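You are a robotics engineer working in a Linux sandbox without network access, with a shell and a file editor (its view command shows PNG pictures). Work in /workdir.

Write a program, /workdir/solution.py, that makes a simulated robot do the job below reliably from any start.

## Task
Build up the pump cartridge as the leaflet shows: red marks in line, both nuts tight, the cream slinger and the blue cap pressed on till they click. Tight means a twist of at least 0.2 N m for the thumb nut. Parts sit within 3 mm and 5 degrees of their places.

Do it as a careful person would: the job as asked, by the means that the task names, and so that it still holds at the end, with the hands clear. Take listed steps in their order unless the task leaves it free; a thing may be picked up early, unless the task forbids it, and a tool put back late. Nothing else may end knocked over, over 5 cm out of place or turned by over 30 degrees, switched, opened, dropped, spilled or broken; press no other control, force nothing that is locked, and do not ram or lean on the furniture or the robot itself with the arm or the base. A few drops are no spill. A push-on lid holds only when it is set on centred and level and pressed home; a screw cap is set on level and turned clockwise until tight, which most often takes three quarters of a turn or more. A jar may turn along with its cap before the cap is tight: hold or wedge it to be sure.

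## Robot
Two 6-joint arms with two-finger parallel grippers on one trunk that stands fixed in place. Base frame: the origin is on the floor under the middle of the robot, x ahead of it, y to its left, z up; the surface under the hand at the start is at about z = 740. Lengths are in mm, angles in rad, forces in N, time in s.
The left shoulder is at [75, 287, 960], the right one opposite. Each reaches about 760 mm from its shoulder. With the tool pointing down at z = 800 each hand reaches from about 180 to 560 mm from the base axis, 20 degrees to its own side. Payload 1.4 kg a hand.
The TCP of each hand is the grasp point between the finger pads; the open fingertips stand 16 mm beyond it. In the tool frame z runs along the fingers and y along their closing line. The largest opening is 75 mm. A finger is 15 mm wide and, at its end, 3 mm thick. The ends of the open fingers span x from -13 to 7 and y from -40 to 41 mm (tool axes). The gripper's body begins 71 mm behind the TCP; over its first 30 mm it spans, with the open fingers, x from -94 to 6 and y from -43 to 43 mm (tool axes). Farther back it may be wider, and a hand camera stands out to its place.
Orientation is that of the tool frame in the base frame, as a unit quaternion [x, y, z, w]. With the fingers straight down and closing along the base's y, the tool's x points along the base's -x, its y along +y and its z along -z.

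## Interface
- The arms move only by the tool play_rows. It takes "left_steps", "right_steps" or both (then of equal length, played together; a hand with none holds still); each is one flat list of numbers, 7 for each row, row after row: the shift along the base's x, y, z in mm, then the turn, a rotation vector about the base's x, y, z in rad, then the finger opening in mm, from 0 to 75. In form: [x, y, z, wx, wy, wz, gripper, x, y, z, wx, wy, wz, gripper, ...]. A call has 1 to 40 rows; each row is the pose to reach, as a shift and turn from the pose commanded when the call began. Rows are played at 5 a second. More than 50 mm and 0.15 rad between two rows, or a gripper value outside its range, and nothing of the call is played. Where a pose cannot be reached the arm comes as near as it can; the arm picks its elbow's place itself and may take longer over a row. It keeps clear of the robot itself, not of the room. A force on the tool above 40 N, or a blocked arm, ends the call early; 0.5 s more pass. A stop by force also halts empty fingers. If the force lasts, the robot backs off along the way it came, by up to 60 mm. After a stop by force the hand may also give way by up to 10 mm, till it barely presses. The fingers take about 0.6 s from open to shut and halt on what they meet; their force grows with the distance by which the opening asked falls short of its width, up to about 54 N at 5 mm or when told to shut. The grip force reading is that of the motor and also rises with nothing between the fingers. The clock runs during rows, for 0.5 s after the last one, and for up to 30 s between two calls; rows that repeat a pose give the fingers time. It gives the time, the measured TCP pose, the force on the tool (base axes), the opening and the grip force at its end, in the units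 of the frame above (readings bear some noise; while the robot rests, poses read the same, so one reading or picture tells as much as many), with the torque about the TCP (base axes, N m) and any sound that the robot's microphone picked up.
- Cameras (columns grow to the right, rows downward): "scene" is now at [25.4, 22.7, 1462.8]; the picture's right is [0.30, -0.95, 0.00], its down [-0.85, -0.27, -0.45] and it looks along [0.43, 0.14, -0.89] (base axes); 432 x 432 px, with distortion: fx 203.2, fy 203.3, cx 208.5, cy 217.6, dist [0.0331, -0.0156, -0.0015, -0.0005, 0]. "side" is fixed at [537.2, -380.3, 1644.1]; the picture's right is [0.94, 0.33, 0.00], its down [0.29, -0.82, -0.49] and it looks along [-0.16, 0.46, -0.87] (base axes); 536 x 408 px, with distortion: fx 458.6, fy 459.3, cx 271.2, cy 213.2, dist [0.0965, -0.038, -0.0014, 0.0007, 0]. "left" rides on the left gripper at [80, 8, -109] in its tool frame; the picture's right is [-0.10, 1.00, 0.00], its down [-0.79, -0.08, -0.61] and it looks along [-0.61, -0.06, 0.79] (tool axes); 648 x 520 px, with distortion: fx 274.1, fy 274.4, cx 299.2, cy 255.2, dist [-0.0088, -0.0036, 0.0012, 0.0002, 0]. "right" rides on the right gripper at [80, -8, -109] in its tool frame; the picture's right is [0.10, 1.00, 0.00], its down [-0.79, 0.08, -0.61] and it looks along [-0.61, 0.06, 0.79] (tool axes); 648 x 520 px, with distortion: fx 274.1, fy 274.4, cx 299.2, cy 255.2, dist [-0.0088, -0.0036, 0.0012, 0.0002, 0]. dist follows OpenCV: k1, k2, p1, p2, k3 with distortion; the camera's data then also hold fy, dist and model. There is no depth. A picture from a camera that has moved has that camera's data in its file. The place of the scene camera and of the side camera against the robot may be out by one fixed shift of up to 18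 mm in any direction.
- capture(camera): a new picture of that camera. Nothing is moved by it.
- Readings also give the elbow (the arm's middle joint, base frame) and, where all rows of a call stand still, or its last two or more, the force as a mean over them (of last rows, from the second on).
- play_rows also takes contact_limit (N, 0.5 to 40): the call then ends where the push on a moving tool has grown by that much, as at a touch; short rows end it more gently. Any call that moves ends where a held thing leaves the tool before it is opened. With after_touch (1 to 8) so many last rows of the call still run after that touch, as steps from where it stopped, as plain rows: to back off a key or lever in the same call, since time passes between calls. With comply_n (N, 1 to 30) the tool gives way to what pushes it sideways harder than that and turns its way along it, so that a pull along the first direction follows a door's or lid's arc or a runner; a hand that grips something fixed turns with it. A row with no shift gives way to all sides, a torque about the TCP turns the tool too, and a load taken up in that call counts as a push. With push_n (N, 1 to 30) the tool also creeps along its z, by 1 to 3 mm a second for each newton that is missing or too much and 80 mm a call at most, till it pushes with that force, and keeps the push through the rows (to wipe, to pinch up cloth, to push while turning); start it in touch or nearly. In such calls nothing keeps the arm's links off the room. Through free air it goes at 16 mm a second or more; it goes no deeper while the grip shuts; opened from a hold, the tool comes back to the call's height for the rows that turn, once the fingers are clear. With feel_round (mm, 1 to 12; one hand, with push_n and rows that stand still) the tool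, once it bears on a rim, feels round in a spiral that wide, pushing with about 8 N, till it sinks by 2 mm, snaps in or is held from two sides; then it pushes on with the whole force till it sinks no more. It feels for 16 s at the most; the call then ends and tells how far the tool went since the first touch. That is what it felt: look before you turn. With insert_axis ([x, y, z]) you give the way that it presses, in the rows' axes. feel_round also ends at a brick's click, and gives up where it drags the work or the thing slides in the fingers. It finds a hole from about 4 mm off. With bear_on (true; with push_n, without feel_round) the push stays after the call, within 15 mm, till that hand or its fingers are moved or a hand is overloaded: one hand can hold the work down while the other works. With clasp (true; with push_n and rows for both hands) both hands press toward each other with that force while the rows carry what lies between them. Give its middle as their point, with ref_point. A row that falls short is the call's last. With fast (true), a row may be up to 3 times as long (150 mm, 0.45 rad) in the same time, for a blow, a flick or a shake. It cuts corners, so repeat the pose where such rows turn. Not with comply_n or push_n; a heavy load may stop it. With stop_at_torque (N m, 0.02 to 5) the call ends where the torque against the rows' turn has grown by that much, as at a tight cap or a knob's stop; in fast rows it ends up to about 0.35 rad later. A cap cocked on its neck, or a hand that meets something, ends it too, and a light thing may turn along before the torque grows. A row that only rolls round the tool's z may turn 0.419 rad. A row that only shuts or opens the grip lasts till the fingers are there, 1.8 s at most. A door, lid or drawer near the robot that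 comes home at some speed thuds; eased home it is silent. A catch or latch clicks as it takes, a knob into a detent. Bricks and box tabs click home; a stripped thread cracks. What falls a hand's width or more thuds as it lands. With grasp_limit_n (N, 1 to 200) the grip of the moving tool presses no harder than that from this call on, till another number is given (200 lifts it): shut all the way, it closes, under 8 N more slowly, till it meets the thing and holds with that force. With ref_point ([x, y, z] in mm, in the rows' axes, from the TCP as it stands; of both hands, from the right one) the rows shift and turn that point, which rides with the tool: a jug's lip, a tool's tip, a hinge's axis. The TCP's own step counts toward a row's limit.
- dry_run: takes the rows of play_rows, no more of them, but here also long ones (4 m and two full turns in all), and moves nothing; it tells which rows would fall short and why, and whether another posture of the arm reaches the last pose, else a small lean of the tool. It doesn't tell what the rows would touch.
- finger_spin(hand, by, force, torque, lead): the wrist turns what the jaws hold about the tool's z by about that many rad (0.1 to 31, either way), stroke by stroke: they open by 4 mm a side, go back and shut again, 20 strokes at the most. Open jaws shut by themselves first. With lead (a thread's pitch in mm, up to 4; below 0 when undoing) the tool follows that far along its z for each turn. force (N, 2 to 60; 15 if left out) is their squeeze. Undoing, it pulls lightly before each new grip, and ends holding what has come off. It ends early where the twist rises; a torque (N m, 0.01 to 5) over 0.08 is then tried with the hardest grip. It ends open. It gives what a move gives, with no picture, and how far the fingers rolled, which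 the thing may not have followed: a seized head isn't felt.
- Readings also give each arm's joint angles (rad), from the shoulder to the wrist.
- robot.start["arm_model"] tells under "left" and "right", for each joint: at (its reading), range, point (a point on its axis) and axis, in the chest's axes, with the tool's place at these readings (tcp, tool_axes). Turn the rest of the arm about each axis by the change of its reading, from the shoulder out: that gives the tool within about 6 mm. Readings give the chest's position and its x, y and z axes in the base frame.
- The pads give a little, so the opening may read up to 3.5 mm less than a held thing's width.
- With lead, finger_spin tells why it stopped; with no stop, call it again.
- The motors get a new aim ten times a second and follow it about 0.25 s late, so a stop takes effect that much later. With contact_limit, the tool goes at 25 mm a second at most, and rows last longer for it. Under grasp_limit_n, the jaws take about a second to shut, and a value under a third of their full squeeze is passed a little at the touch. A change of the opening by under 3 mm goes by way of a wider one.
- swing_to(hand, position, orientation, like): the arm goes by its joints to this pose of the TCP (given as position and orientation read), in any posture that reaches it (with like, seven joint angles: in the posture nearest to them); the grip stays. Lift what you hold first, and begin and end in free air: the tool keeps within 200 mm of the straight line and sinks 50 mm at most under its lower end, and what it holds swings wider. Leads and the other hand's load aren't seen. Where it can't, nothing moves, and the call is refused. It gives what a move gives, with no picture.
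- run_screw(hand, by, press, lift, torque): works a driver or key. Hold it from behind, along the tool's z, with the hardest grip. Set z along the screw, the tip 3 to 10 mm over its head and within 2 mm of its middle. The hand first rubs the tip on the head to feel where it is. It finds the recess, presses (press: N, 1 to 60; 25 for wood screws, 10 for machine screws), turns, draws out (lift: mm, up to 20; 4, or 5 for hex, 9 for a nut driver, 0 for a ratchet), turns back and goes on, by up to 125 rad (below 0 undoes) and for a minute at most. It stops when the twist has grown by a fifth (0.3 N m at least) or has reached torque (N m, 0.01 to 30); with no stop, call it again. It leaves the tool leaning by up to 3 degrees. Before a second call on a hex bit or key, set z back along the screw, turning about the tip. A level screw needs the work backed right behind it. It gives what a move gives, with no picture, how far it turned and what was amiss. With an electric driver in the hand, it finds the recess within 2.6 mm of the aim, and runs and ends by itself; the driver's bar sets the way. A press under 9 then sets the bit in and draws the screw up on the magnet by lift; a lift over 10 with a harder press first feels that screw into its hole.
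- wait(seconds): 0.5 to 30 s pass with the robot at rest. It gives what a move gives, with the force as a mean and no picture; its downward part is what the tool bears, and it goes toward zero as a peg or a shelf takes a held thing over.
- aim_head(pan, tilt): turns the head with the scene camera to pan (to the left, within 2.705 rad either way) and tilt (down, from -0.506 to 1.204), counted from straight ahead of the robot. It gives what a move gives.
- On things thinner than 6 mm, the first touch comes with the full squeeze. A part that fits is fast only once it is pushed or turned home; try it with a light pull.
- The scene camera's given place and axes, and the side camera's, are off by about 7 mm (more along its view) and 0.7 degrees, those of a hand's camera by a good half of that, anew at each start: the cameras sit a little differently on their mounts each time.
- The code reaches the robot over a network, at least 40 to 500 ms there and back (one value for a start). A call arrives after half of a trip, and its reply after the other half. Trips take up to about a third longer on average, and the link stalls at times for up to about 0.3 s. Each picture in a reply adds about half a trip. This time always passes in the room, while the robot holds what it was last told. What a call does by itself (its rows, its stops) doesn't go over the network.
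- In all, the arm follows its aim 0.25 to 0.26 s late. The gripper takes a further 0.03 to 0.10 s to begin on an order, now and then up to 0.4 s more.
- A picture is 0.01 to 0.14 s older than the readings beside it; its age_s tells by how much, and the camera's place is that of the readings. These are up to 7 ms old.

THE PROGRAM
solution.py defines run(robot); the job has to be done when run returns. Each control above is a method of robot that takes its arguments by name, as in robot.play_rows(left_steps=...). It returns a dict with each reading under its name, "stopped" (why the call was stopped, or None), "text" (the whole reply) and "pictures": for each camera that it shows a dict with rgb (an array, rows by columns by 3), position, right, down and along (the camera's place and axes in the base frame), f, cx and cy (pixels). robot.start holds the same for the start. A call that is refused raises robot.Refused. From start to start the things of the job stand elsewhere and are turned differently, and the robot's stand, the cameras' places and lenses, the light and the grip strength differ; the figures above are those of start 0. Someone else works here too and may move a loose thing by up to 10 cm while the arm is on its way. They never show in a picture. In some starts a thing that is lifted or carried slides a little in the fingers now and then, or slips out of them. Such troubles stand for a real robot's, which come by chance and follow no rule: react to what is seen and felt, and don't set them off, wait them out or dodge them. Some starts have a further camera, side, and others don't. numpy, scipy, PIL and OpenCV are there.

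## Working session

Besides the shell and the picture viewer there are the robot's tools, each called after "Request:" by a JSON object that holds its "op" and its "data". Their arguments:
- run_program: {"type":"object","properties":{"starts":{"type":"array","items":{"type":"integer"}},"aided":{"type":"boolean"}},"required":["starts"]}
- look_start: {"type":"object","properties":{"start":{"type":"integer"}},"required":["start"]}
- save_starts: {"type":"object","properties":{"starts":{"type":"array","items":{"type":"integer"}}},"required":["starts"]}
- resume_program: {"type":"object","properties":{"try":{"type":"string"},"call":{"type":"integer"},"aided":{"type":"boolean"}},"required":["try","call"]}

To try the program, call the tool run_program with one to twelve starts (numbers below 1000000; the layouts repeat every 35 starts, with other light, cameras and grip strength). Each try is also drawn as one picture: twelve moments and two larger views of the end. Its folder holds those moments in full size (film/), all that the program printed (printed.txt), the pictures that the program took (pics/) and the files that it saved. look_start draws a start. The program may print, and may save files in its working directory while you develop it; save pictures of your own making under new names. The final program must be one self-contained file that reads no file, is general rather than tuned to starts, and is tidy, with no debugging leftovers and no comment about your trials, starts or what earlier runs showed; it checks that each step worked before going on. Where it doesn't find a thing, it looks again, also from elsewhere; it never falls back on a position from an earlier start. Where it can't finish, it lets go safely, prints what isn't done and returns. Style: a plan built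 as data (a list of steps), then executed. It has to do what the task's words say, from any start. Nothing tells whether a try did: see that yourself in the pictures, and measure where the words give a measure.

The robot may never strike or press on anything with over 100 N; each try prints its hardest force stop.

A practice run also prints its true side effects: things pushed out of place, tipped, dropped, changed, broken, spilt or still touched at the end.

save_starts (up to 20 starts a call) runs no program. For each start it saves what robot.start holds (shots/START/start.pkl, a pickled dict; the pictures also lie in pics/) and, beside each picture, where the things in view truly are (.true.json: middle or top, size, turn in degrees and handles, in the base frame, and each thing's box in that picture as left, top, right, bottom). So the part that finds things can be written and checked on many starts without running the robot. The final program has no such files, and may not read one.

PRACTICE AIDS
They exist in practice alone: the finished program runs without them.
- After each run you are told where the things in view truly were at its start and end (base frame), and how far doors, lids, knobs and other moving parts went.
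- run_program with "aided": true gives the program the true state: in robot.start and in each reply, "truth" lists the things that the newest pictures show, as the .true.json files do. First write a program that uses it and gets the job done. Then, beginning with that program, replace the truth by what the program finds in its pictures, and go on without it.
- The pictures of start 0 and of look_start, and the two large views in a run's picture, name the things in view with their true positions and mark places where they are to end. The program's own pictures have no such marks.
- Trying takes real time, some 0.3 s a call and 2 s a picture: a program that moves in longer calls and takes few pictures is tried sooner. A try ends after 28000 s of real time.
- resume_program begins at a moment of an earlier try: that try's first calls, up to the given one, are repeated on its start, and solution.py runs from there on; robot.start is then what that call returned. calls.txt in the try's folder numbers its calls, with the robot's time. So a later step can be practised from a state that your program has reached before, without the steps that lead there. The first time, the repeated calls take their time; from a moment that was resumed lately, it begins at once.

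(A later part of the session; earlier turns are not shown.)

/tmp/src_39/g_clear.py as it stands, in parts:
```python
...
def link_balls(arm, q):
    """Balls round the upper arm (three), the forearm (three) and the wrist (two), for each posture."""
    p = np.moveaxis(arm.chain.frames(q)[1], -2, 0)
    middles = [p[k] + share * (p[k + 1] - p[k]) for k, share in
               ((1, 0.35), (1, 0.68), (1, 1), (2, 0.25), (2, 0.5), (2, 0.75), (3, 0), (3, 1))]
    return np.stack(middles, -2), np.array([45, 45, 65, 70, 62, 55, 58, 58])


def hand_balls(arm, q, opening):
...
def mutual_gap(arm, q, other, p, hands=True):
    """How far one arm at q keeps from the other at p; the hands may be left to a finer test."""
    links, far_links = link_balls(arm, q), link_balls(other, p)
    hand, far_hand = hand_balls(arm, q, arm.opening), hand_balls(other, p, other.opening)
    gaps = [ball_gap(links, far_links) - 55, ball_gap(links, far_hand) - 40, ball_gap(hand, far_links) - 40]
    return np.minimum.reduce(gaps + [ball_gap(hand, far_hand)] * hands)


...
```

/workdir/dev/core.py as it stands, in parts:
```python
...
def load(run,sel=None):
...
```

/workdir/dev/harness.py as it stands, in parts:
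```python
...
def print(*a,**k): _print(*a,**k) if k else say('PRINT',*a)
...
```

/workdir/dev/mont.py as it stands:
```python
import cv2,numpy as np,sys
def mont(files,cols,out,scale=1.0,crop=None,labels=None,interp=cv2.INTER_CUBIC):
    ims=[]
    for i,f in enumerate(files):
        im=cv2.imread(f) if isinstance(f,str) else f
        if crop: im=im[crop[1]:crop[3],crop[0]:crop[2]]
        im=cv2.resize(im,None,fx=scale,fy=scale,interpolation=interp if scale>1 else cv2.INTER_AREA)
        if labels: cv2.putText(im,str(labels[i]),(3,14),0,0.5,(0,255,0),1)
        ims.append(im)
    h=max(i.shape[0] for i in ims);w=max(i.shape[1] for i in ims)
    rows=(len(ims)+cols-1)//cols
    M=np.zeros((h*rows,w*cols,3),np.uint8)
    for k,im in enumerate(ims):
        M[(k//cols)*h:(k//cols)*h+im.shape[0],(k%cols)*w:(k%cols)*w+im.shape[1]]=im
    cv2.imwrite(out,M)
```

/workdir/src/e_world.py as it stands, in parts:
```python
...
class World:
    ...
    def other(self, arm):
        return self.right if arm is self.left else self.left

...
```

```bash
cd /workdir/dev; ./lg 041_start319 645 672 | grep -v " see " | cut -c1-420 | head -50; ./lf 041_start319 676 900 " see \|follow_tray\|identify" | cut -c1-200 | tail -40
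```

```text
 654 line_up [1.3s]
 656 tap 10 aim [0 0] [-0.4 -0.4 9.5] [0.3 0.1 6.9] F [0 0.2 0.1] 
 656 lower [0.3 0.1 6.9] lean 55 right 
 658 !! play_rows None ['left hand out of reach, approached as far as the arm can: row 9 (row 9: the arm would meet the other arm; short by 13.0 mm an
 658 start_thread TROUBLE the left arm fell short
 658 PRINT trying again: the left arm fell short
 661 Hand.back_off 
 662 Hand.back_off 
 663 !! play_rows None ['left hand out of reach, approached as far as the arm can: row 4 (row 4: the arm would meet the other arm; short by 7.0 mm and
 664 !! play_rows None ['left hand out of reach, approached as far as the arm can: row 1 (row 1: the arm would meet the other arm; short by 8.0 mm and
 665 !! play_rows None ['left hand out of reach, approached as far as the arm can: row 1 (row 1: the arm would meet the other arm; short by 5.0 mm and
 665 line_up TROUBLE the left arm fell short
 665 PRINT trying again: the left arm fell short
 668 Hand.back_off 
 669 !! play_rows None ['left hand out of reach, approached as far as the arm can: row 2 (row 2: the arm would meet the other arm; short by 9.0 mm and
 669 Hand.back_off TROUBLE the left arm fell short
 669 PRINT trying again: the left arm fell short
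 670 !! play_rows None ['right hand out of reach, approached as far as the arm can: row 1 (row 1: the arm would meet the other arm; short by 3.0 mm an
 670 GAVE UP thumb nut Stopped('the right arm fell short')
 671 !! play_rows None ['right hand out of reach, approached as far as the arm can: row 1 (row 1: the arm would meet the other arm; short by 5.0 mm an
 671 ==== checkpoint 16 thumb nut real 2374s cpu 307s
 672 !! play_rows None ['right hand out of reach, approached as far as the arm can: row 1 (row 1: the arm would meet the other arm; short by 19.0 mm a
 672 set_down TROUBLE the right arm fell short
 672 PRINT trying again: the right arm fell short
 676 !! play_rows None ['right hand out of reach, approached as far as the arm can: row 1 (row 1: the arm would meet the other arm; short by 5.0 mm an
 676 ==== checkpoint 17 bearing bush real 2387s cpu 308s
 676 ==== checkpoint 18 slinger real 2387s cpu 308s
 677 !! play_rows None ['right hand out of reach, approached as far as the arm can: row 1 (row 1: the arm would meet the other arm; short by 17.0 mm a
 677 set_down TROUBLE the right arm fell short
 677 PRINT trying again: the right arm fell short
 678 !! play_rows None ['right hand out of reach, approached as far as the arm can: row 1 (row 1: the arm would meet the other arm; short by 5.0 mm an
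 678 PRINT trying again: the right arm fell short
 679 !! play_rows None ['right hand out of reach, approached as far as the arm can: row 1 (row 1: the arm would meet the other arm; short by 5.0 mm an
 679 PRINT trying again: the right arm fell short
 680 !! play_rows None ['right hand out of reach, approached as far as the arm can: row 1 (row 1: the arm would meet the other arm; short by 5.0 mm an
 680 GAVE UP blue cap Stopped('the right arm fell short')
 681 !! play_rows None ['right hand out of reach, approached as far as the arm can: row 1 (row 1: the arm would meet the other arm; short by 5.0 mm an
 681 ==== checkpoint 19 blue cap real 2399s cpu 308s
 687 set_down [461 -313 765] 
 724 !! play_rows stopped in row 8 (right hand): the force on the tool passed its limit at 40 N (the readings are from after the stop); the commanded 
 724 seek TROUBLE stopped in row 8 (right hand): the force on the tool passed its limit at 40 N (the readings are from after the stop); the commanded 
 724 PRINT trying again: stopped in row 8 (right hand): the force on the tool passed its limit at 40 N (the readings are from after the stop); the com
 727 choose_grip red valve at [637 -277 740] cost 3.59 right w=14.0 lean=48 [2.7s]
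 729 PRINT trying again: the red valve is not where it was
 760 seek red valve [(([682, -408, 750]), 179)] true [([682, -405, 750], 13, 180)] [9.7s]
 760 choose_grip red valve at [682 -407 760] cost 4.94 right w=6.0 lean=38 [2.8s]
 766 close_on 4.6 of 6.0 
 770 !! play_rows None ["left hand out of reach, approached as far as the arm can: row 19 (row 19: the arm would meet the robot's body; short by 18.0 
 770 pass_on TROUBLE the left arm fell short
 770 PRINT trying again: the left arm fell short
 781 close_on 12.7 of 14.0 
 784 pass_on [1.5s]
 786 line_up TROUBLE the stand is not where it was
 786 GAVE UP red valve Trouble('the stand is not where it was')
 792 seek_stand [478 203 795] 37 true [([408, -75, 780], 94, 108)] [1.1s]
 792 ==== checkpoint 20 red valve real 2785s cpu 345s
 798 set_down [382 275 766] 
 802 END 16 [([0, 0], -29, 0, 108), ([1.6, 8.9], 10, -1, 108), ([0.6, -6.1], 7, 179, 108), ([0.7, -19.1], 2, 0, 108), ([0.8, -32.1], 0, 
 804 END 16 [([0, 0], -29, 0, 108), ([1.6, 8.9], 10, -1, 108), ([0.6, -6.1], 7, 179, 108), ([0.7, -19.1], 2, 0, 108), ([0.8, -32.1], 0, 
 804 end real 2805s cpu 346s
```

```bash
cd /workdir/dev; cat core.py | head -80; sed -n 1,200p harness.py
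```

```text
"""dev: loads the src modules into one namespace"""
import os;os.environ['OPENBLAS_NUM_THREADS']='1'
import glob,pickle,sys,time
for _f in sorted(glob.glob('/workdir/src/[a-y]_*.py')): exec(compile(open(_f).read(),_f,'exec'))
np.set_printoptions(suppress=True,linewidth=200,precision=2)
from mont import mont
def load(run,sel=None):
    import lib1
    L=pickle.load(open(f'/workdir/runs/{run}/log.pkl','rb'));out=[]
    for n,_,m in L:
        if n=='snap' and m['cam'] in lib1.K and (sel is None or sel(m)):
            p=Picture(dict(m,rgb=cv2.imread(f'/workdir/runs/{run}/'+m['file'])[...,::-1]));p.h=m['cam'];p.name=m['file'];p.truth=m['truth']
            p.state={h:(lib1.K[h].qmeas(m['state'],h),m['state'][h+'_opening']) for h in lib1.K};out.append(p)
    np.set_printoptions(suppress=True,linewidth=200,precision=2)
    return out
def goto(w,p):
    for a in w.arms: a.moved(*p.state[a.name])
    a=getattr(w,p.h);w.place(p,a);return a
def draw(p,bodies,scale=2,centre=None,box=None,flip=True,gamma=.8,dots=True):
    c0=np.zeros(2,int);sz=p.size
    if centre is not None:
        sz=np.array([box,box]);c0=np.clip(p.pixels(np.array(centre,float))-box/2,0,p.size-box).astype(int)
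    im=(255*(p.rgb[c0[1]:c0[1]+sz[1],c0[0]:c0[0]+sz[0],::-1]/255)**gamma).astype('uint8')
    im=cv2.resize(im,None,fx=scale,fy=scale,interpolation=cv2.INTER_CUBIC)
    for k,(s,T) in enumerate(bodies):
        v=View(p,apply(T,s.centre),s.radius,[b for j,b in enumerate(bodies) if j!=k]);o=v.outline(s,T)
        for u in (o[0]+v.corner-c0+.5)*scale-.5: cv2.circle(im,tuple(int(a) for a in np.round(u)),0 if scale<5 else 1,[(0,255,0),(255,255,0),(255,0,255)][k%3],-1)
    return im[::-1,::-1].copy() if flip else im
def ortho(P,z,xr,yr,s=1.,best=False):
    G=np.stack(np.meshgrid(np.arange(xr[1],xr[0],-s),np.arange(yr[1],yr[0],-s),[z],indexing='ij'),-1)[:,:,0];S=0;W=1e-20
    for p in P:
        u=p.pixels(G);m=cv2.dilate(p.cover(p.grippers),np.ones((15,15)))
        w=p.shows(u)*(sample(m,u)==0)*(300/norm(G-p.T[:3,3],axis=-1))**(6 if not best else 30);S=S+sample(p.rgb,u,cv2.INTER_CUBIC)*w[...,None];W=W+w
    return (S/W[...,None]).astype('uint8')[...,::-1].copy()
from scipy.spatial import cKDTree
def shapefit(items,make,th,prior,iters=4,play=1.,sd=3.,reach=4,name=''):
    """items: list of [pictures,T,bodies]"""
    th=np.array(th,float);n=len(th);th0=th.copy()
    for it in range(iters):
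        H=np.eye(n)/np.array(sd)**2;g=H@(th0-th);Q=[];R=[]
        for item in items:
            P,T=item[:2];mk=(lambda t:make(t,*item[3:]));m0=mk(th);ms=[mk(th+.05*e) for e in np.eye(n)]
            V=[View(p,apply(T,m0.centre),m0.radius+10,item[2]) for p in P]
            f=align(m0,T,prior,V,reach if it<2 else 2,play);item[1]=T=f.T;Q.append(f.quality);rows=[]
            if f.quality<.3: continue
            for k,v in enumerate(V):
                px,nn,ln,gr,mo=v.outline(m0,T)
                if len(px)<5: continue
                wd=(reach/2.5 if it<2 else .8);pl,st=v.steps(px,nn,reach);tr=st/(1+(pl/wd)**2)**2;b=np.arange(len(px)),tr.argmax(1);o=px+nn*pl[b][:,None]
                def res(m):
                    a=v.outline(m,T);d,i=cKDTree(np.c_[a[0],a[3]*100,a[1]*8]).query(np.c_[px,gr*100,nn*8]);return ((px-a[0][i])*unit(a[1][i]+nn)).sum(1)
                A=np.array([-res(m)/.05 for m in ms]).T;w=tr[b]*np.minimum(ln/3,1)*(np.abs(A).max(1)<5)/.16
                S=np.zeros((len(px),2*len(V)));S[:,2*k:2*k+2]=nn;rows.append((A,np.c_[mo,S],w,pl[b]))
            A,Jm,w,r=map(np.concatenate,zip(*rows));K=np.diag(np.r_[np.zeros(6),np.full(2*len(V),play**-2)]);K[:6,:6]=np.linalg.inv(prior)
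            Hp=np.linalg.inv(Jm.T@(Jm*w[:,None])+K);C=A.T@(Jm*w[:,None])
            H+=A.T@(A*w[:,None])-C@Hp@C.T;g+=A.T@(w*r)-C@Hp@(Jm.T@(w*r))
        th=th+np.linalg.solve(H,g)*1.2
    print(name,th.round(2),'sd',np.sqrt(np.diag(np.linalg.inv(H))).round(2),'q',np.mean(Q).round(2),np.min(Q).round(2),len(Q))
    return th
import copyreg
KINDS={k.name:k for k in list(globals().values()) if isinstance(k,Kind)}
def _kind(n): return KINDS[n]
def _shape(n): return KINDS[n].shape
def _solids(s): return Shape(*s)
copyreg.pickle(Kind,lambda k:(_kind,(k.name,)))
copyreg.pickle(Shape,lambda s:next(((_shape,(k.name,)) for k in KINDS.values() if k.shape is s),None) or (gripper,(round(2*(s.solids[0].high[:,1].min()+.1),1),)))
def dump(run,n):
    d=glob.glob(f'/workdir/runs/{run}')[0]+f'/d/{n:04d}';T,fo,mi,di,tr,th,gr,name,c=pickle.load(open(d+'.pkl','rb'));rgb=cv2.imread(d+'.jpg')[...,::-1]
    p=Picture(dict(rgb=rgb,f=fo[0],fy=fo[1],cx=mi[0],cy=mi[1],dist=di));p.T=T;p.grippers=[(gripper(round(o,1)),G) for o,G in gr];p.things=th;p.name=name;p.c=c;p.truth=tr;p.n=n
    return p
def plan_view(w,s=.42,extra=()):
    im=np.full((int(760*s),int(1300*s),3),255,'uint8');px=lambda p:np.round(np.c_[(800-p[:,1])*s,(860-p[:,0])*s]).astype(np.int32)
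    for y in (300,-300):
        for r in (440,): cv2.circle(im,tuple(px(np.array([[60,y]]))[0].tolist()),int(r*s),(200,200,200))
    col={WOOD:(150,200,230),STEEL:(130,130,130),WHITE:(225,225,225),NAVY:(120,60,20),BLACK:(0,0,0),BROWN:(20,40,110),BRASS:(0,160,200),CREAM:(0,200,0),BLUE:(255,0,0),RED:(0,0,255)}
    for t in w.things: cv2.fillConvexPoly(im,cv2.convexHull(px(apply(t.T,t.shape.corners))),col[t.kind.colour])
    for sh,T in extra: cv2.polylines(im,[cv2.convexHull(px(apply(T,sh.corners)))],True,(255,0,255))
    return im
def layout(L):
    things,wall,bench=pickle.load(open('/workdir/dev/layouts.pkl','rb'))[L];w=World(None);w.wall,w.bench=wall,bench
"""dev: logging wrapper round the real program"""

import traceback
LOG=open('log.txt','a');T0=time.time();N=[0];TRUTH={};CALLS=[]
def say(*a): print(f'{N[0]:4d}',*[np.round(x,2) if isinstance(x,(np.ndarray,float)) else x for x in a],file=LOG,flush=True)
class Spy:
    def __init__(s,r): s.r=r;s.start=r.start;s.Refused=r.Refused
    def __reduce__(s): return (int,())
    def __getattr__(s,name):
        def f(**kw):
            if time.time()-T0>LIMIT[0] or os.path.exists('/workdir/STOP'): raise TimeUp()
            r=getattr(s.r,name)(**kw);N[0]+=1
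            ex=[l for l in r['text'].split('\n') if not l.startswith(('left_','right_','time','chest','head','stops so'))and 'allow' not in l]
            if name!='capture' and (ex or r['stopped']): say('!!',name,r['stopped'],ex)
            if r.get('truth') and name=='capture': TRUTH['now']=r['truth']
            return r
        return f
def truth(kind):
    tr=TRUTH.get('now',[]);st=[t for t in tr if 'stand' in t['name']]
    if not st: return None
    S=inv(flat(*st[0]['centre'][:2],740,st[0]['yaw']*DEG))
    return [(apply(S,t['centre'])[:2].round(1).tolist(),t['foot_top_z'][0]-740,round(wrap(t['yaw']-st[0]['yaw'],360)),t['tilt']) for t in tr if (kind is None or t['name']==kind.name or kind.name.split()[-1]==t['name'].split()[-1] and kind in (WASHER,VALVE,CAP,SLINGER)) and norm(apply(S,t['centre'])[:2])<70]
os.makedirs('d',exist_ok=True)
_look=Hand.look
def look(s):
    p=_look(s);p.n=N[0];cv2.imwrite(f'd/{p.n:04d}.jpg',p.rgb[...,::-1],[1,97,cv2.IMWRITE_JPEG_SAMPLING_FACTOR,cv2.IMWRITE_JPEG_SAMPLING_FACTOR_444]);keep(s.world,p,'look',s.T[:3,3]);return p
def keep(s,p,name,c): pickle.dump((p.T,p.focal,p.middle,p.distortion,TRUTH.get('now'),[(t.kind.name,t.T) for t in s.things],[(a.opening,a.T) for a in s.arms],name,c),open(f'd/{p.n:04d}.pkl','wb'))
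Hand.look=look
_sight=World.sight
def sight(s,picture,arm,frame,shape,least=.45):
    before=inv(arm.camera.T)@frame.T;f=_sight(s,picture,arm,frame,shape,least)
    if s.bench is not None and least<9:
        name=frame.kind.name if isinstance(frame,Thing) else 'fingers';c=apply(f.T,shape.centre)
        say('   see',arm.name[0],name,f'q={f.quality:.2f} n={f.seen:.0f} d={picture.distance(c):.0f}',(untwist(inv(before)@inv(arm.camera.T)@frame.T)/np.repeat([1,DEG],3)).round(1))
        keep(s,picture,name,apply(frame.T,shape.centre))
    return f
World.sight=sight
_play=Hand.play
def play(s,postures,*a,**k):
    g=s.goal
    try: return _play(s,postures,*a,**k)
    except Stopped as e:
        if 'torque grew' not in str(e) and 'held thing' not in str(e): pickle.dump((s,g,postures),open(f'stop_{N[0]:04d}.pkl','wb'))
        raise
    finally: CALLS.append((N[0],s.name,s.chain.inverse(s.command),s.q,s.force,s.torque,s.goal,s.held and s.held.kind.name))
Hand.play=play
_settle=Hand.settle
def settle(s,*a,**k):
    r=_settle(s,*a,**k);say('   settle',s.name[0],s.T[:3,3]-s.forward(s.goal)[:3,3],'bias',(s.bias*np.repeat([1,1000],3)).round(1));return r
Hand.settle=settle
def trace(name,fmt=lambda a,r:''):
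    owner,_,attr=name.rpartition('.');g=getattr(globals()[owner],attr) if owner else globals()[attr]
    def f(*a,**k):
        t=time.process_time()
        try: r=g(*a,**k)
        except Trouble as e: say(name,'TROUBLE',e);raise
        say(name,fmt(a,r),f'[{time.process_time()-t:.1f}s]');return r
    setattr(globals()[owner],attr,f) if owner else globals().__setitem__(attr,f)
def lean(T): return round(180-tilt_of(T)/DEG)
trace('identify',lambda a,r:f'{a[1][:3,3]} {r.kind and r.kind.name} {r.merit:.2f} tilt {r.kind and round(tilt_of(r.T)/DEG)} proof {r.proof:.0f}')
trace('tell_way_round',lambda a,r:f'{a[1].proof:.0f} {yaw_of(a[1].T)/DEG:.0f} tilt {tilt_of(a[1].T)/DEG:.0f} true {ab(a[1].kind)}')
trace('find_nested',lambda a,r:f'{a[1].name} {len(a[0].all(a[1]))}')
trace('Fitter.choose_grip',lambda a,r:f'{a[1].kind.name} at {a[2][:3,3].round()} cost {r[0]:.2f} '+(f'{r[1].name} w={r[2].width} lean={lean(a[2]@r[2].G)}' if r[1] else ''))
trace('close_on',lambda a,r:f'{a[0].opening} of {a[2].width}')
for n in ('follow_tray','pass_on','sweep','Hand.back_off','Fitter.press','Fitter.tighten','Fitter.line_up'): trace(n)
trace('drag',lambda a,r:f'{a[1].kind.name} cost {a[2].cost:.2f} at {apply(a[2].G,PAD).round()} lean {lean(a[0].T)} shift {a[3].round()}')
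trace('set_down',lambda a,r:f'{a[1][:3,3].round()}')
trace('close_looks',lambda a,r:f'{a[1].round()} {a[2]} {[p.n for p in r]}')
trace('seek',lambda a,r:f'{a[1].name} {[(t.centre.round(),round(tilt_of(t.T)/DEG)) for t in a[0].all(a[1])]} true {ab(a[1])}')
trace('seek_stand',lambda a,r:f'{a[0].stand.centre.round()} {yaw_of(a[0].stand.T)/DEG:.0f} true {ab(STAND)}')
trace('plan_slide',lambda a,r:f'{r[0]} {[t.kind.name for t in r[1]]}')
trace('slide_stand',lambda a,r:f'{a[1].round()} got {a[0].stand.centre.round()}')
trace('Fitter.tap',lambda a,r:f'{a[4]} aim {a[5][:2].round(1)} {r[0].round(1)} {r[1].round(1)} F {a[1].force}')
trace('Fitter.lower',lambda a,r:f'{a[0].offset(a[1].held,a[2]).round(1)} lean {lean(a[1].T)} {a[1].name}')
trace('Fitter.start_thread',lambda a,r:f'{a[1].held.T[2,3]-838:.1f}')
trace('improvised',lambda a,r:f'{a[1].kind.name} '+(f'{r.cost[0]:.1f} open {r.opening[0]:.0f} lean {lean(a[1].T@r.G[0])} at {apply(r.G[0],PAD).round()} across {r.G[0][:3,1].round(1)}' if len(r) else ''))
_tight=Fitter.is_tight
def is_tight(s,arm,arc):
    arm.look();y0=truth(NUT);n=len(CALLS);r=_tight(s,arm,arc);arm.look()
    say('is_tight',r,[round(c[5][2]*100) for c in CALLS[n:]],arm.opening,'yaw',[t[2] for t in y0 or []],[t[2] for t in truth(NUT) or []]);return r
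Fitter.is_tight=is_tight
trace('stroke',lambda a,r:f'{a[0].name} {r[0]:.1f} {r[2]:.1f}')
trace('Fitter.bear_down',lambda a,r:f'{a[0].world.clicks} {a[1].force}')
trace('Fitter.inspect',lambda a,r:f'{np.round(r,2)} {[p.n for p in a[2]]} {truth(a[1].kind)}')
def ab(k): return [(t['centre'],t['yaw'],t['tilt']) for t in TRUTH.get('now',[]) if t['name']==k.name or k.name.split()[-1]==t['name'].split()[-1] and k in (WASHER,VALVE,CAP,SLINGER,STAND)]
class TimeUp(Exception): pass
LIMIT=[1e9]
_print=print
def print(*a,**k): _print(*a,**k) if k else say('PRINT',*a)
def checkpoint(f,tag):
    pickle.dump((f,N[0]),open(f'ck_{N[0]:04d}.pkl','wb'));say('==== checkpoint',tag,f'real {time.time()-T0:.0f}s cpu {time.process_time():.0f}s')
def restore(robot,path):
    f,N[0]=pickle.load(open(path,'rb'));f.world.robot=robot;return f
def guarded(main):
    def run(robot):
        try: main(Spy(robot))
        except Exception: traceback.print_exc(file=LOG);_print(traceback.format_exc()[-200:])
        finally: pickle.dump(CALLS,open('calls.pkl','wb'));say(f'end real {time.time()-T0:.0f}s cpu {time.process_time():.0f}s')
    return run
```

```bash
cd /workdir/dev; cat > t80.py <<'E'
from core import *
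import __main__
run=glob.glob('/workdir/runs/041_start319')[0]
C=pickle.load(open(run+'/calls.pkl','rb'))
for c in C:
    if 648<=c[0]<=671: print(c[0],c[1],'cmd',c[2],'q',c[3],'goal',c[6],c[7])
for f in sorted(glob.glob(run+'/stop_*.pkl'))[:7]:
    s,g,P=pickle.load(open(f,'rb'));o=s.world.other(s);P=np.array(P)
    print(f[-8:],s.name,'q',s.q,'other',o.q,'gap now',mutual_gap(s,s.q,o,o.q,False).round(1),'along',mutual_gap(s,np.vstack([g,P]),o,o.q,False).round())
    L,FL=link_balls(s,s.q),link_balls(o,o.q);H,FH=hand_balls(s,s.q,s.opening),hand_balls(o,o.q,o.opening)
    for n,a,b in (('ll',L,FL),('lh',L,FH),('hl',H,FL),('hh',H,FH)):
        G=cdist(a[0],b[0])-a[1][:,None]-b[1];print('   ',n,G.min().round(),np.unravel_index(G.argmin(),G.shape),end='')
    print()
E
python t80.py; grep -n "^ 658\|^ 663\|^ 670" /workdir/runs/041_start319/log.txt | cut -c1-600
```

```text
648 left cmd [ 0.   -0.5   1.5   1.3   1.57  0.  ] q [ 0.02 -0.5   1.51  1.29  1.59  0.02] goal [ 0.   -0.5   1.5   1.3   1.57  0.  ] None
649 right cmd [1.04 0.8  1.25 0.17 2.09 0.41] q [1.04 0.8  1.25 0.19 2.09 0.42] goal [1.04 0.8  1.25 0.18 2.09 0.41] thumb nut
651 right cmd [1.03 0.83 1.28 0.12 2.09 0.42] q [1.03 0.84 1.28 0.13 2.09 0.42] goal [1.04 0.83 1.29 0.12 2.09 0.41] thumb nut
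652 left cmd [ 0.06  0.73  1.06  1.26  0.99 -1.61] q [ 0.06  0.73  1.07  1.25  0.99 -1.59] goal [ 0.06  0.73  1.06  1.26  0.99 -1.61] None
655 right cmd [1.04 0.84 1.33 0.06 2.11 0.41] q [1.04 0.83 1.33 0.06 2.1  0.41] goal [1.04 0.84 1.33 0.06 2.1  0.41] thumb nut
656 right cmd [1.04 0.83 1.34 0.04 2.11 0.41] q [1.04 0.83 1.34 0.04 2.1  0.4 ] goal [1.04 0.84 1.34 0.04 2.1  0.41] thumb nut
657 right cmd [1.1  1.07 0.9  0.56 2.37 0.81] q [1.09 1.05 0.9  0.51 2.39 0.8 ] goal [1.1  1.05 0.89 0.54 2.39 0.81] thumb nut
658 left cmd [ 0.05  0.25  1.62  1.1   1.43 -0.66] q [ 0.05  0.25  1.62  1.1   1.43 -0.66] goal [ 0.05  0.25  1.62  1.1   1.43 -0.66] None
659 right cmd [1.09 1.04 0.89 0.51 2.4  0.8 ] q [1.09 1.05 0.89 0.52 2.4  0.8 ] goal [1.09 1.05 0.9  0.51 2.39 0.8 ] thumb nut
660 left cmd [ 0.06  0.43  1.4   1.15  1.27 -1.06] q [ 0.05  0.42  1.42  1.15  1.28 -1.04] goal [ 0.06  0.43  1.4   1.15  1.27 -1.06] None
661 left cmd [ 0.05  0.43  1.24  1.31  1.28 -1.04] q [ 0.05  0.41  1.25  1.31  1.28 -1.04] goal [ 0.05  0.43  1.24  1.31  1.28 -1.04] None
662 right cmd [1.09 1.03 0.79 0.63 2.4  0.8 ] q [1.08 1.08 0.79 0.63 2.35 0.83] goal [1.09 1.04 0.79 0.64 2.39 0.8 ] thumb nut
663 left cmd [ 0.05  0.29  1.4   1.29  1.37 -0.68] q [ 0.05  0.29  1.4   1.29  1.37 -0.68] goal [ 0.05  0.29  1.4   1.29  1.37 -0.68] None
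664 left cmd [ 0.05  0.29  1.4   1.29  1.37 -0.68] q [ 0.05  0.29  1.4   1.29  1.37 -0.68] goal [ 0.05  0.29  1.4   1.29  1.37 -0.68] None
665 left cmd [ 0.05  0.29  1.4   1.29  1.37 -0.68] q [ 0.05  0.29  1.4   1.29  1.37 -0.68] goal [ 0.05  0.29  1.4   1.29  1.37 -0.68] None
666 right cmd [1.08 1.08 0.79 0.62 2.36 0.83] q [1.08 1.08 0.8  0.62 2.35 0.83] goal [1.08 1.08 0.79 0.63 2.35 0.83] thumb nut
667 left cmd [ 0.05  0.29  1.4   1.29  1.37 -0.68] q [ 0.05  0.29  1.4   1.29  1.37 -0.68] goal [ 0.05  0.29  1.4   1.29  1.37 -0.68] None
668 left cmd [ 0.05  0.32  1.19  1.46  1.37 -0.68] q [ 0.05  0.31  1.2   1.46  1.38 -0.67] goal [ 0.05  0.32  1.19  1.46  1.37 -0.68] None
669 left cmd [ 0.05  0.28  1.3   1.42  1.42 -0.57] q [ 0.05  0.28  1.3   1.42  1.42 -0.57] goal [ 0.05  0.28  1.3   1.42  1.42 -0.57] None
670 right cmd [1.08 1.08 0.8  0.62 2.35 0.83] q [1.08 1.08 0.8  0.62 2.35 0.83] goal [1.08 1.08 0.8  0.62 2.35 0.83] thumb nut
671 right cmd [1.08 1.08 0.8  0.62 2.35 0.83] q [1.08 1.08 0.8  0.62 2.35 0.83] goal [1.08 1.08 0.8  0.62 2.35 0.83] thumb nut
0658.pkl left q [ 0.05  0.25  1.62  1.1   1.43 -0.66] other [1.09 1.05 0.9  0.51 2.39 0.8 ] gap now -16.1 along [ -7.  -4.   1.   8.  15.  14.   4.  -4. -14. -24. -33. -41. -47. -52. -54. -54.]
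    ll 72.0 (np.int64(7), np.int64(7))    lh 91.0 (np.int64(7), np.int64(5))    hl 24.0 (np.int64(8), np.int64(7))    hh 6.0 (np.int64(8), np.int64(5))
0663.pkl left q [ 0.05  0.29  1.4   1.29  1.37 -0.68] other [1.08 1.08 0.79 0.62 2.35 0.83] gap now -15.6 along [  9.   5.  -3. -11. -18. -24. -30. -35. -44. -53. -55. -55.]
    ll 92.0 (np.int64(7), np.int64(6))    lh 124.0 (np.int64(7), np.int64(14))    hl 24.0 (np.int64(8), np.int64(7))    hh 22.0 (np.int64(7), np.int64(5))
0664.pkl left q [ 0.05  0.29  1.4   1.29  1.37 -0.68] other [1.08 1.08 0.79 0.62 2.35 0.83] gap now -15.9 along [-16. -19. -24. -28. -32. -36. -47. -54. -55. -55.]
    ll 92.0 (np.int64(7), np.int64(6))    lh 124.0 (np.int64(7), np.int64(14))    hl 24.0 (np.int64(8), np.int64(7))    hh 22.0 (np.int64(7), np.int64(5))
0665.pkl left q [ 0.05  0.29  1.4   1.29  1.37 -0.68] other [1.08 1.08 0.79 0.63 2.35 0.83] gap now -15.9 along [-16. -19. -25. -30. -38. -48. -54. -55. -55.]
    ll 92.0 (np.int64(7), np.int64(6))    lh 124.0 (np.int64(7), np.int64(14))    hl 24.0 (np.int64(8), np.int64(7))    hh 22.0 (np.int64(7), np.int64(5))
0669.pkl left q [ 0.05  0.28  1.3   1.42  1.42 -0.57] other [1.08 1.08 0.8  0.62 2.35 0.83] gap now -9.9 along [ -1.  -6. -15. -24. -33. -41. -50. -54. -55.]
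    ll 104.0 (np.int64(7), np.int64(6))    lh 147.0 (np.int64(7), np.int64(14))    hl 30.0 (np.int64(7), np.int64(7))    hh 44.0 (np.int64(6), np.int64(14))
0670.pkl right q [1.08 1.08 0.8  0.62 2.35 0.83] other [ 0.05  0.28  1.3   1.42  1.42 -0.57] gap now -10.0 along [-10. -10. -10. -10. -10.]
    ll 104.0 (np.int64(6), np.int64(7))    lh 30.0 (np.int64(7), np.int64(7))    hl 147.0 (np.int64(14), np.int64(7))    hh 44.0 (np.int64(14), np.int64(6))
0671.pkl right q [1.08 1.08 0.8  0.62 2.35 0.83] other [ 0.05  0.28  1.3   1.42  1.42 -0.57] gap now -10.0 along [-10. -10. -10. -10. -10.]
    ll 104.0 (np.int64(6), np.int64(7))    lh 30.0 (np.int64(7), np.int64(7))    hl 147.0 (np.int64(14), np.int64(7))    hh 44.0 (np.int64(14), np.int64(6))
755: 658 !! play_rows None ['left hand out of reach, approached as far as the arm can: row 9 (row 9: the arm would meet the other arm; short by 13.0 mm and 0.087 rad)']
756: 658 Fitter.start_thread TROUBLE the left arm fell short
757: 658 PRINT trying again: the left arm fell short
760: 663 !! play_rows None ['left hand out of reach, approached as far as the arm can: row 4 (row 4: the arm would meet the other arm; short by 7.0 mm and 0.07 rad)']
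769: 670 !! play_rows None ['right hand out of reach, approached as far as the arm can: row 1 (row 1: the arm would meet the other arm; short by 3.0 mm and 0.017 rad)']
770: 670 GAVE UP thumb nut Stopped('the right arm fell short')
```

```bash
cd /workdir/dev; ./lf 041_start329 335 430 " see " | cut -c1-220 | head -70; cat ed.py
```

```text
 338 close_on 3.1 of 4.0 
 346 line_up [1.3s]
 348 tap 15.5 aim [0 0] [1 0.3 14.1] [1.6 0.1 10.3] F [0.3 -1 -0.7] 
 348 lower [1.6 0.1 10.3] lean 37 right 
 353 inspect [0.66 0.23] [352, 353] [([17, 0.7], 66, -180, 0)] 
 353 ==== checkpoint 10 short vane real 1430s cpu 207s
 353 choose_grip short vane at [716 -86 740] cost inf 
 353 improvised short vane 7.5 open 28 lean 55 at [3 -3 17] across [0.2 -0.9 0.5] [2.2s]
 357 drag TROUBLE the right arm cannot go straight there
 357 PRINT trying again: the right arm cannot go straight there
 360 choose_grip short vane at [715 -86 740] cost inf 
 360 improvised short vane 4.6 open 28 lean 49 at [-1 -1 12] across [1 -0.2 0] [2.9s]
 368 drag short vane cost 4.53 at [-5 -4 21] lean 37 shift [-22 39 0] 
 374 identify [677.5 -67.5 762] short vane 0.07 tilt 90 proof 0 [1.3s]
 380 identify [702.5 -85 749] short vane 0.53 tilt 88 proof 0 [1.6s]
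 380 seek short vane [(([393, 54, 814]), 0), (([715, -78, 742]), 88)] true [([394, 50, 814], 38, 0), ([712, -80, 742], -54
 380 choose_grip short vane at [709 -82 742] cost inf 
 380 improvised short vane 
 380 PRINT trying again: no hand can get at it
 387 identify [680 -72.5 762] short vane 0.06 tilt 24 proof 0 [1.5s]
 393 identify [685 -72.5 762] short vane 0.05 tilt 90 proof 0 [1.1s]
 393 identify [700 -75 749] short vane 0.54 tilt 89 proof 0 [1.0s]
 399 identify [707.5 -90 749] short vane 0.56 tilt 90 proof 0 [1.7s]
 399 seek short vane [(([393, 54, 814]), 0), (([713, -79, 742]), 90)] true [([394, 50, 814], 38, 0), ([712, -80, 742], -54
 399 choose_grip short vane at [719 -74 742] cost inf 
 399 improvised short vane 
 399 PRINT trying again: no hand can get at it
 406 identify [685 -107.5 762] short vane 0.00 tilt 90 proof 0 [1.0s]
 412 identify [680 -97.5 762] short vane 0.20 tilt 89 proof 0 [1.7s]
 412 identify [672.5 -52.5 775] short vane -0.03 tilt 65 proof 0 [1.3s]
 418 identify [652.5 -50 775] short vane -0.04 tilt 0 proof 0 [2.1s]
 418 identify [687.5 -62.5 762] short vane -0.04 tilt 90 proof 0 
 424 identify [702.5 -85 749] short vane 0.56 tilt 89 proof 0 [1.3s]
 424 seek short vane [(([393, 54, 814]), 0), (([712, -80, 742]), 89)] true [([394, 50, 814], 38, 0), ([712, -80, 742], -54
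 424 choose_grip short vane at [706 -84 742] cost inf 
 424 improvised short vane 
 424 GAVE UP short vane Trouble('no hand can get at it')

def sub(f,a,b):
    import glob
    f=glob.glob(f'/workdir/src/{f}_*.py')[0] if len(f)==1 else f
    s=open(f).read();assert s.count(a)==1,(f,a,s.count(a));open(f,'w').write(s.replace(a,b))
def swap(f,name,new):
    """replace a top-level def/class or a method by new text"""
    import glob,ast
    f=glob.glob(f'/workdir/src/{f}_*.py')[0];s=open(f).read();n=ast.parse(s)
    for p in name.split('.'): n,=[x for x in n.body if getattr(x,'name','')==p]
    L=s.split('\n');a=min([n.lineno]+[d.lineno for d in n.decorator_list])
    open(f,'w').write('\n'.join(L[:a-1]+(new.strip('\n').split('\n') if new else [])+L[n.end_lineno+(0 if new else 1 if '.' in name else 2):]))
```

```bash
cd /workdir; cat src/k_handle.py
```

```text
# ---------------------------------------------------------------- taking, passing on and putting down

def held_grip(arm):
    """The grip that the arm has on what it holds."""
    return Grips(inv(arm.held.local)[None], *np.array([[arm.width], [arm.width], [0.0 if arm.firm else np.inf]]))


def sighted(world, picture, thing, if_hidden=False):
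    """Learn from a picture where a thing is. Tells whether it is there."""
    if picture is None:
        return False
    least = 0.18 if thing.kind.colour is BROWN else 0.38 if thing.kind in PLATES else 0.28
    fit = world.sight(picture, picture.arm, thing, thing.shape, least)
    return fit.quality >= least or if_hidden and fit.seen < 20


def tell_way_round(world, thing):
    """Look at a part's sign till it is plain which way round the part lies."""
    (_, face, flip), eyes = SIGNS[thing.kind], []
    for elevation, arm in product((45, 30), by_nearness(world, thing.centre)):
        if abs(thing.proof) < 20:
            world.other(arm).make_room(thing.centre)
            picture = arm.look_at(ring(thing.centre, 60), elevation, taken=eyes, along=thing.T[:3, :3] @ face)
            if sighted(world, picture, thing):
                eyes.append(picture.T[:3, 3])
                thing.proof += way_round(thing.kind, thing.T, [picture], world.bodies(thing))
    if thing.proof < 0:
        thing.reframe(flip)
        thing.proof *= -1


def may_have_slid(thing, shift, angle):
    """Allow for a held thing having slid along the pads and swung between them."""
    thing.loosen(scatter((shift, 0.15, shift), (0.7, angle, 0.7), inv(thing.local) @ pose(PAD)))


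def sight_held(arm, picture):
    """Find the held thing in the fingers, where it may have slid a little, or more if the picture says so."""
    world, thing = arm.world, arm.held
    may_have_slid(thing, 1.2, 4)
    plain, doubt = world.sight(picture, picture.arm, thing, thing.shape, np.inf).quality, world.P.copy()
    may_have_slid(thing, 4, 12)
    if world.sight(picture, picture.arm, thing, thing.shape, np.inf).quality < plain + 0.12:
        world.P = doubt
    return sighted(world, picture, thing)


def reach_for(arm, thing, grip):
    """Bring the open fingers round a thing, looking at it twice on the way."""
    world = arm.world

    def tool(back):
        return thing.T @ grip.G @ pose(-back * Z)

    world.other(arm).make_room(thing.centre)
    arm.settle(arm.way_to(arm.inverse(tool(thing.kind.standoff)), grip.opening), grip.opening)
    if not thing.in_hand:
        thing.loosen(scatter(2.5, 3, pose(thing.shape.centre)))
        if thing.kind not in (STAND, *NESTS) or abs(thing.T[2, 2]) < 0.5:
            world.rest(thing)
    for back in (18, 0):
        picture = arm.look()
        sight_fixtures(world, picture, thing.centre)
        if thing.in_hand:
            world.sight(picture, arm, thing.parent, Fingertips(thing.parent.opening))
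        if not sighted(world, picture, thing, if_hidden=True) and back:
            if not thing.in_hand:
                world.lose(thing)
            raise Trouble(f"the {thing.kind.name} is not where it was")
        arm.settle(arm.straight(tool(back + 16), tool(back), pace=12))


def close_on(arm, thing, grip):
    """Shut the fingers, make sure that the thing is between them, and reckon where it now sits.

    At the full squeeze a light part may shoot away, if it lies on its side or the grip is a makeshift one.
    """
    def shortfall():
        return norm((thing.T @ grip.G - arm.T)[:3, 3])

    if shortfall() > 2.5:
        arm.shake([arm.goal])
    before, square = inv(arm.T) @ thing.T, grip.width and (thing.in_hand or abs(thing.T[2, 2]) > 0.97)
    if shortfall() < 8:
        arm.shut(NO_GRASP_LIMIT if square or thing.kind.mass > 0.1 else 6 + 150 * thing.kind.mass)
    width = arm.opening
    if not max(grip.width - 4, 1.2) < width < (grip.width + 2.5 if grip.width else grip.opening - 1.5):
        arm.grip(grip.opening)
        if not thing.in_hand:
            arm.world.lose(thing)
        raise Trouble(f"the fingers, {width} mm apart, missed the {thing.kind.name}")
    off = untwist(pose(-PAD) @ before @ grip.G @ pose(PAD)) * (1, 0, 1, 0, 1, 0)
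    arm.held, arm.width, arm.firm = thing, grip.width or width + 1, grip.width > 0
    doubt = scatter(0.15, 0.5) if arm.firm else scatter(3, 8)
    thing.reset(pose(PAD) @ twist(off) @ pose(-PAD) @ inv(grip.G), doubt, arm)
    if thing.kind.reversible and grip.G[2, 2] > 0:
        thing.reframe(thing.kind.end_for_end)
    may_have_slid(thing, 0.7, 2)


def pick(arm, thing, grip):
    reach_for(arm, thing, grip)
    tool = arm.T
    try:
        close_on(arm, thing, grip)
        arm.lift(30)
    except Trouble:
        arm.world.misses.append(tool)
        raise
    if not arm.firm:
        sight_held(arm, arm.look())


def let_go(arm, opening, parent=None):
    """Take the strain out of the arm and open the fingers."""
    thing, arm.held = arm.held, None
    thing.attach(parent)
    arm.push = np.zeros(6)
    arm.play([arm.q] * 2)
    arm.grip(opening)


def pass_on(giver, plan):
    """Hand the held thing to the other arm."""
    world, thing = giver.world, giver.held
    taker = world.other(giver)
    giver.settle(giver.way_to(plan.q))
    sight_held(giver, giver.look())
    reach_for(taker, thing, plan.grip)
    close_on(taker, thing, plan.grip)
    giver.held = None
    giver.grip(giver.width + 8)
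    giver.line(giver.forward(giver.goal) @ pose(-STANDOFF * Z), pace=12)
    taker.line(taker.forward(taker.goal) @ pose(-STANDOFF / 2 * Z))


def on_bench(world, points):
    cells = np.round((points[..., :2] - GRID[0, 0, :2]) / CELL).astype(int).clip(0, np.array(GRID.shape[:2]) - 1)
    return world.bench[cells[..., 0], cells[..., 1]].all(-1)


def reach_of(arm, points):
    return norm((points - arm.chain.points[0])[..., :2], axis=-1)


def resting_places(arm, taker, keep_free=()):
    """Poses of the tool that put the held thing on a free place in the taker's reach: upright, or else as it hangs."""
    world, thing = arm.world, arm.held
    shape, grip, (tray,) = thing.shape, held_grip(arm), world.all(PLATE_TRAY)
    places = RANDOM.uniform((180, -450, TABLE), (600, 620, TABLE), (5000, 3))
    on_tray = np.all(np.abs(apply(inv(tray.T), places)[:, :2]) < tray.kind.size[:2] / 2 - shape.radius - 8, axis=1)
    on_tray &= norm(places - apply(tray.T, TRAY_SLOT), axis=1) > 25
    gap = np.min([other.hull.distance(apply(inv(T), places + (8 + 15 * on_tray[:, None]) * Z))
                  + 99 * on_tray * (other is tray.shape)
                  for other, T in [*world.obstacles(), *keep_free]], 0) - shape.radius
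    places[:, 2] += 15 * on_tray
    stretch = sum(np.maximum(np.abs(reach_of(hand, places) - 340) - 80, 0) for hand in (arm, taker))
    worth = np.minimum(gap, 45) - stretch / 3
    worth[~on_bench(world, ring(places[:, None], 2 * shape.radius + 40)) | (gap < 3)] = -np.inf
    chosen = []
    while len(chosen) < 25 and np.isfinite(worth).any():
        chosen.append(pose(places[worth.argmax()]))
        worth[norm(places - chosen[-1][:3, 3], axis=1) < 40] = -np.inf
    for attitude in (pose(), pose(R=thing.T[:3, :3]), DOWN @ pose(R=thing.local[:3, :3]))[::2 if arm.firm else 1]:
        lying = attitude @ pose(-shape.centre)
        tips = apply(grip.G[0], spread(TIP_CORNERS, min(arm.width + 5, WIDEST)))
        lying = raised(lying, -apply(lying, np.r_[shape.corners, tips])[:, 2].min())
        ways = Grips(turn(Z, angles(24)) @ lying @ grip.G, *np.repeat([grip.width, grip.width, [0]], 24, axis=1))
        for place in chosen:
            yield from place @ RANDOM.permutation(placing(arm, ways, thing, place, 0, 60).best(24).G)[:4]


def set_down(arm, tool):
    """Put the held thing down. If it is not upright it may roll over, so it has to be looked for."""
    thing = arm.held
    arm.settle(arm.way_to(arm.inverse(raised(tool, 60))))
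    arm.settle(arm.straight(raised(tool, 6)))
    arm.line(raised(tool, -4), pace=3)
    let_go(arm, arm.width + 14)
    arm.back_off()
    if tilt_of(thing.T) > 0.15 or not arm.firm:
        arm.world.lose(thing)


def plan_slide(world, home, leeway):
    """The shift that brings the stand into easier reach, no more than so far from home, and the parts in its way."""
    stand, lengths = world.stand, np.linspace(0, leeway, leeway // 9 + 1)
    goals = home + np.multiply.outer(lengths, turn(Z, angles(72))[:, :3, 0]).reshape(-1, 3)
    nearer, farther = np.sort([reach_of(arm, goals) for arm in world.arms], axis=0)
    shifts, touched = goals - stand.T[:3, 3], {}
    cost = np.maximum(nearer - 425, 0) / 15 + np.maximum(farther - 480, 0) / 120 + norm(shifts, axis=1) / 250
    cost += np.maximum(330 - goals[:, 0], 0) / 15
    for thing in world.things[1:]:
        points, ways = apply(inv(stand.T) @ thing.T, thing.shape.cloud)[:, :2], (shifts @ stand.T[:3, :2])[:, None]
        gaps = np.array([(np.abs(points - share * ways) - STAND.size[:2] / 2).max(2).min(1)
                         for share in np.arange(9) / 8])
        clearance, bother = (10 + leeway / 20, 100) if thing.kind in FIXTURES else (22, 1.5)
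        touched[thing] = gaps.min(0) < np.minimum(gaps[0] - 0.5, clearance)
        cost[touched[thing]] += bother
    return shifts[cost.argmin()] * (1, 1, 0), [thing for thing in touched if touched[thing][cost.argmin()]]


def cheapest(options):
    """Of some entries that begin with a set of grips: the best grip of all, with the rest of its entry."""
    options = [(grips.best()[0], *rest) for grips, *rest in options if len(grips.best())]
    if not options:
        raise Trouble("no hand can get at it")
    return min(options, key=lambda option: option[0].cost)


def slide_stand(world, shift):
    """Slide the stand by its block or, a short way at a time as it may swing round, by a stud."""
    stand = world.stand
    options = [(picking(arm, stand, stand.T), arm) for arm in world.arms]
    for grips, arm in options:
        grips.cost += picking(arm, stand, shifted(stand.T, shift)).cost
    grip, arm = cheapest(options)
    reach_for(arm, stand, grip)
    close_on(arm, stand, grip)
    start, way, length = arm.T, unit(shift), norm(shift) if grip.width > 10 else min(norm(shift), 70)
    try:
        arm.push = np.r_[9 * way + 3 * Z, 0, 0, 0]
        for _ in range(4):
            rest = length - (arm.T - start)[:3, 3] @ way
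            if rest > 5:
                arm.line(shifted(arm.forward(arm.goal), rest * way), pace=7)
    finally:
        let_go(arm, grip.opening)
        stand.reset(flat(*stand.T[:2, 3], TABLE, yaw_of(stand.T)), scatter((6, 6, 0.1), (0.02, 0.02, 4)))
        world.lose(stand)
    arm.line(arm.T @ pose(-STAND.standoff * Z), pace=12)


def drawn(part, aside, shift):
    """The poses of a part on its way as it is drawn by a point aside from its middle, behind which it swings round."""
    shares, handle = np.linspace(0, 1, 7), part.centre + aside
    angle = np.arctan2(np.cross(shift, aside)[2], shift @ aside)
    rate = norm(aside) * norm(shift) / (aside @ aside + 30 ** 2)
    swing = 2 * np.arctan(np.tan(angle / 2) * np.exp(-rate * shares)) - angle
    return pose(handle + np.outer(shares, shift)) @ turn(Z, swing) @ pose(-handle) @ part.T


def drags(arm, part):
    """Ways to draw a part with the shut fingertips to where it is easier to grip: a plate by a hole, others by the top.

    A cap or a valve that stands on its stem topples toward the hand. Each way is a set of poses for the fingers, at
    costs that compare with those of makeshift grips, and the shift.
    """
    world, is_plate, topples = arm.world, part.kind in PLATES, part.kind in (CAP, VALVE) and tilt_of(part.T) < 0.3
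    outward, depth = unit((part.centre - arm.chain.points[0]) * (1, 1, 0)), 9 if is_plate else 4
    for aside in np.outer((0, *STUDS), part.T[:3, 0]) if is_plate else [(9 if topples else 4) * outward]:
        start = placing(arm, fingertip_poses(part, aside), part, part.T, -depth, 30).best(150)
        for length, way in product((45, 90, 150) if len(start) else (), turn(Z, angles(24))[:, :3, 0]):
            poses = drawn(part, aside, length * way)
            points, end = apply(raised(poses, 1), part.shape.cloud), poses[-1]
            gaps = np.min([shape.distance(apply(inv(T), points), 25).min(1) for shape, T in world.obstacles(part)], 0)
            if gaps.min() < min(gaps[0], 4) - 0.5 or not on_bench(world, ring(end[:3, 3], 140)):
                continue
            grips, ease = start, picking(arm, part, end).cost.min()
            for share in (0.5, 1):
                grips = placing(arm, grips, part, shifted(part.T, share * length * way), -depth, 30)
            usual = 1 if topples or is_plate and tilt_of(end) < 0.08 and np.isfinite(ease) else 4.5
            ease = min(ease, reach_of(arm, end[:3, 3]) / 10 - 8 * is_plate * abs(outward @ end[:3, 0]))
            grips.cost = usual + (grips.cost / 3 + ease + length / 100 + norm(aside) / 20 - gaps[-1] / 10) / 100
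            grips.cost += miss_cost(world, part.T @ grips.G)
            yield grips, length * way


def drag(arm, part, grip, shift):
    reach_for(arm, part, replace(grip, G=inv(part.T) @ raised(part.T @ grip.G, 5)))
    T, force = raised(arm.forward(arm.goal), -10), 2 + 10 * part.kind.mass
    arm.world.misses.append(arm.T)
    part.reset(shifted(part.T, 0.6 * shift), scatter(3, 3))
    arm.world.lose(part)
    arm.push = np.r_[-force * Z, 0, 0, 0]
    arm.shake(arm.straight(T, pace=3))
    arm.push[:2] = 0.6 * force * unit(shift)[:2]
    arm.line(shifted(T, shift), pace=8)
    arm.back_off()
```

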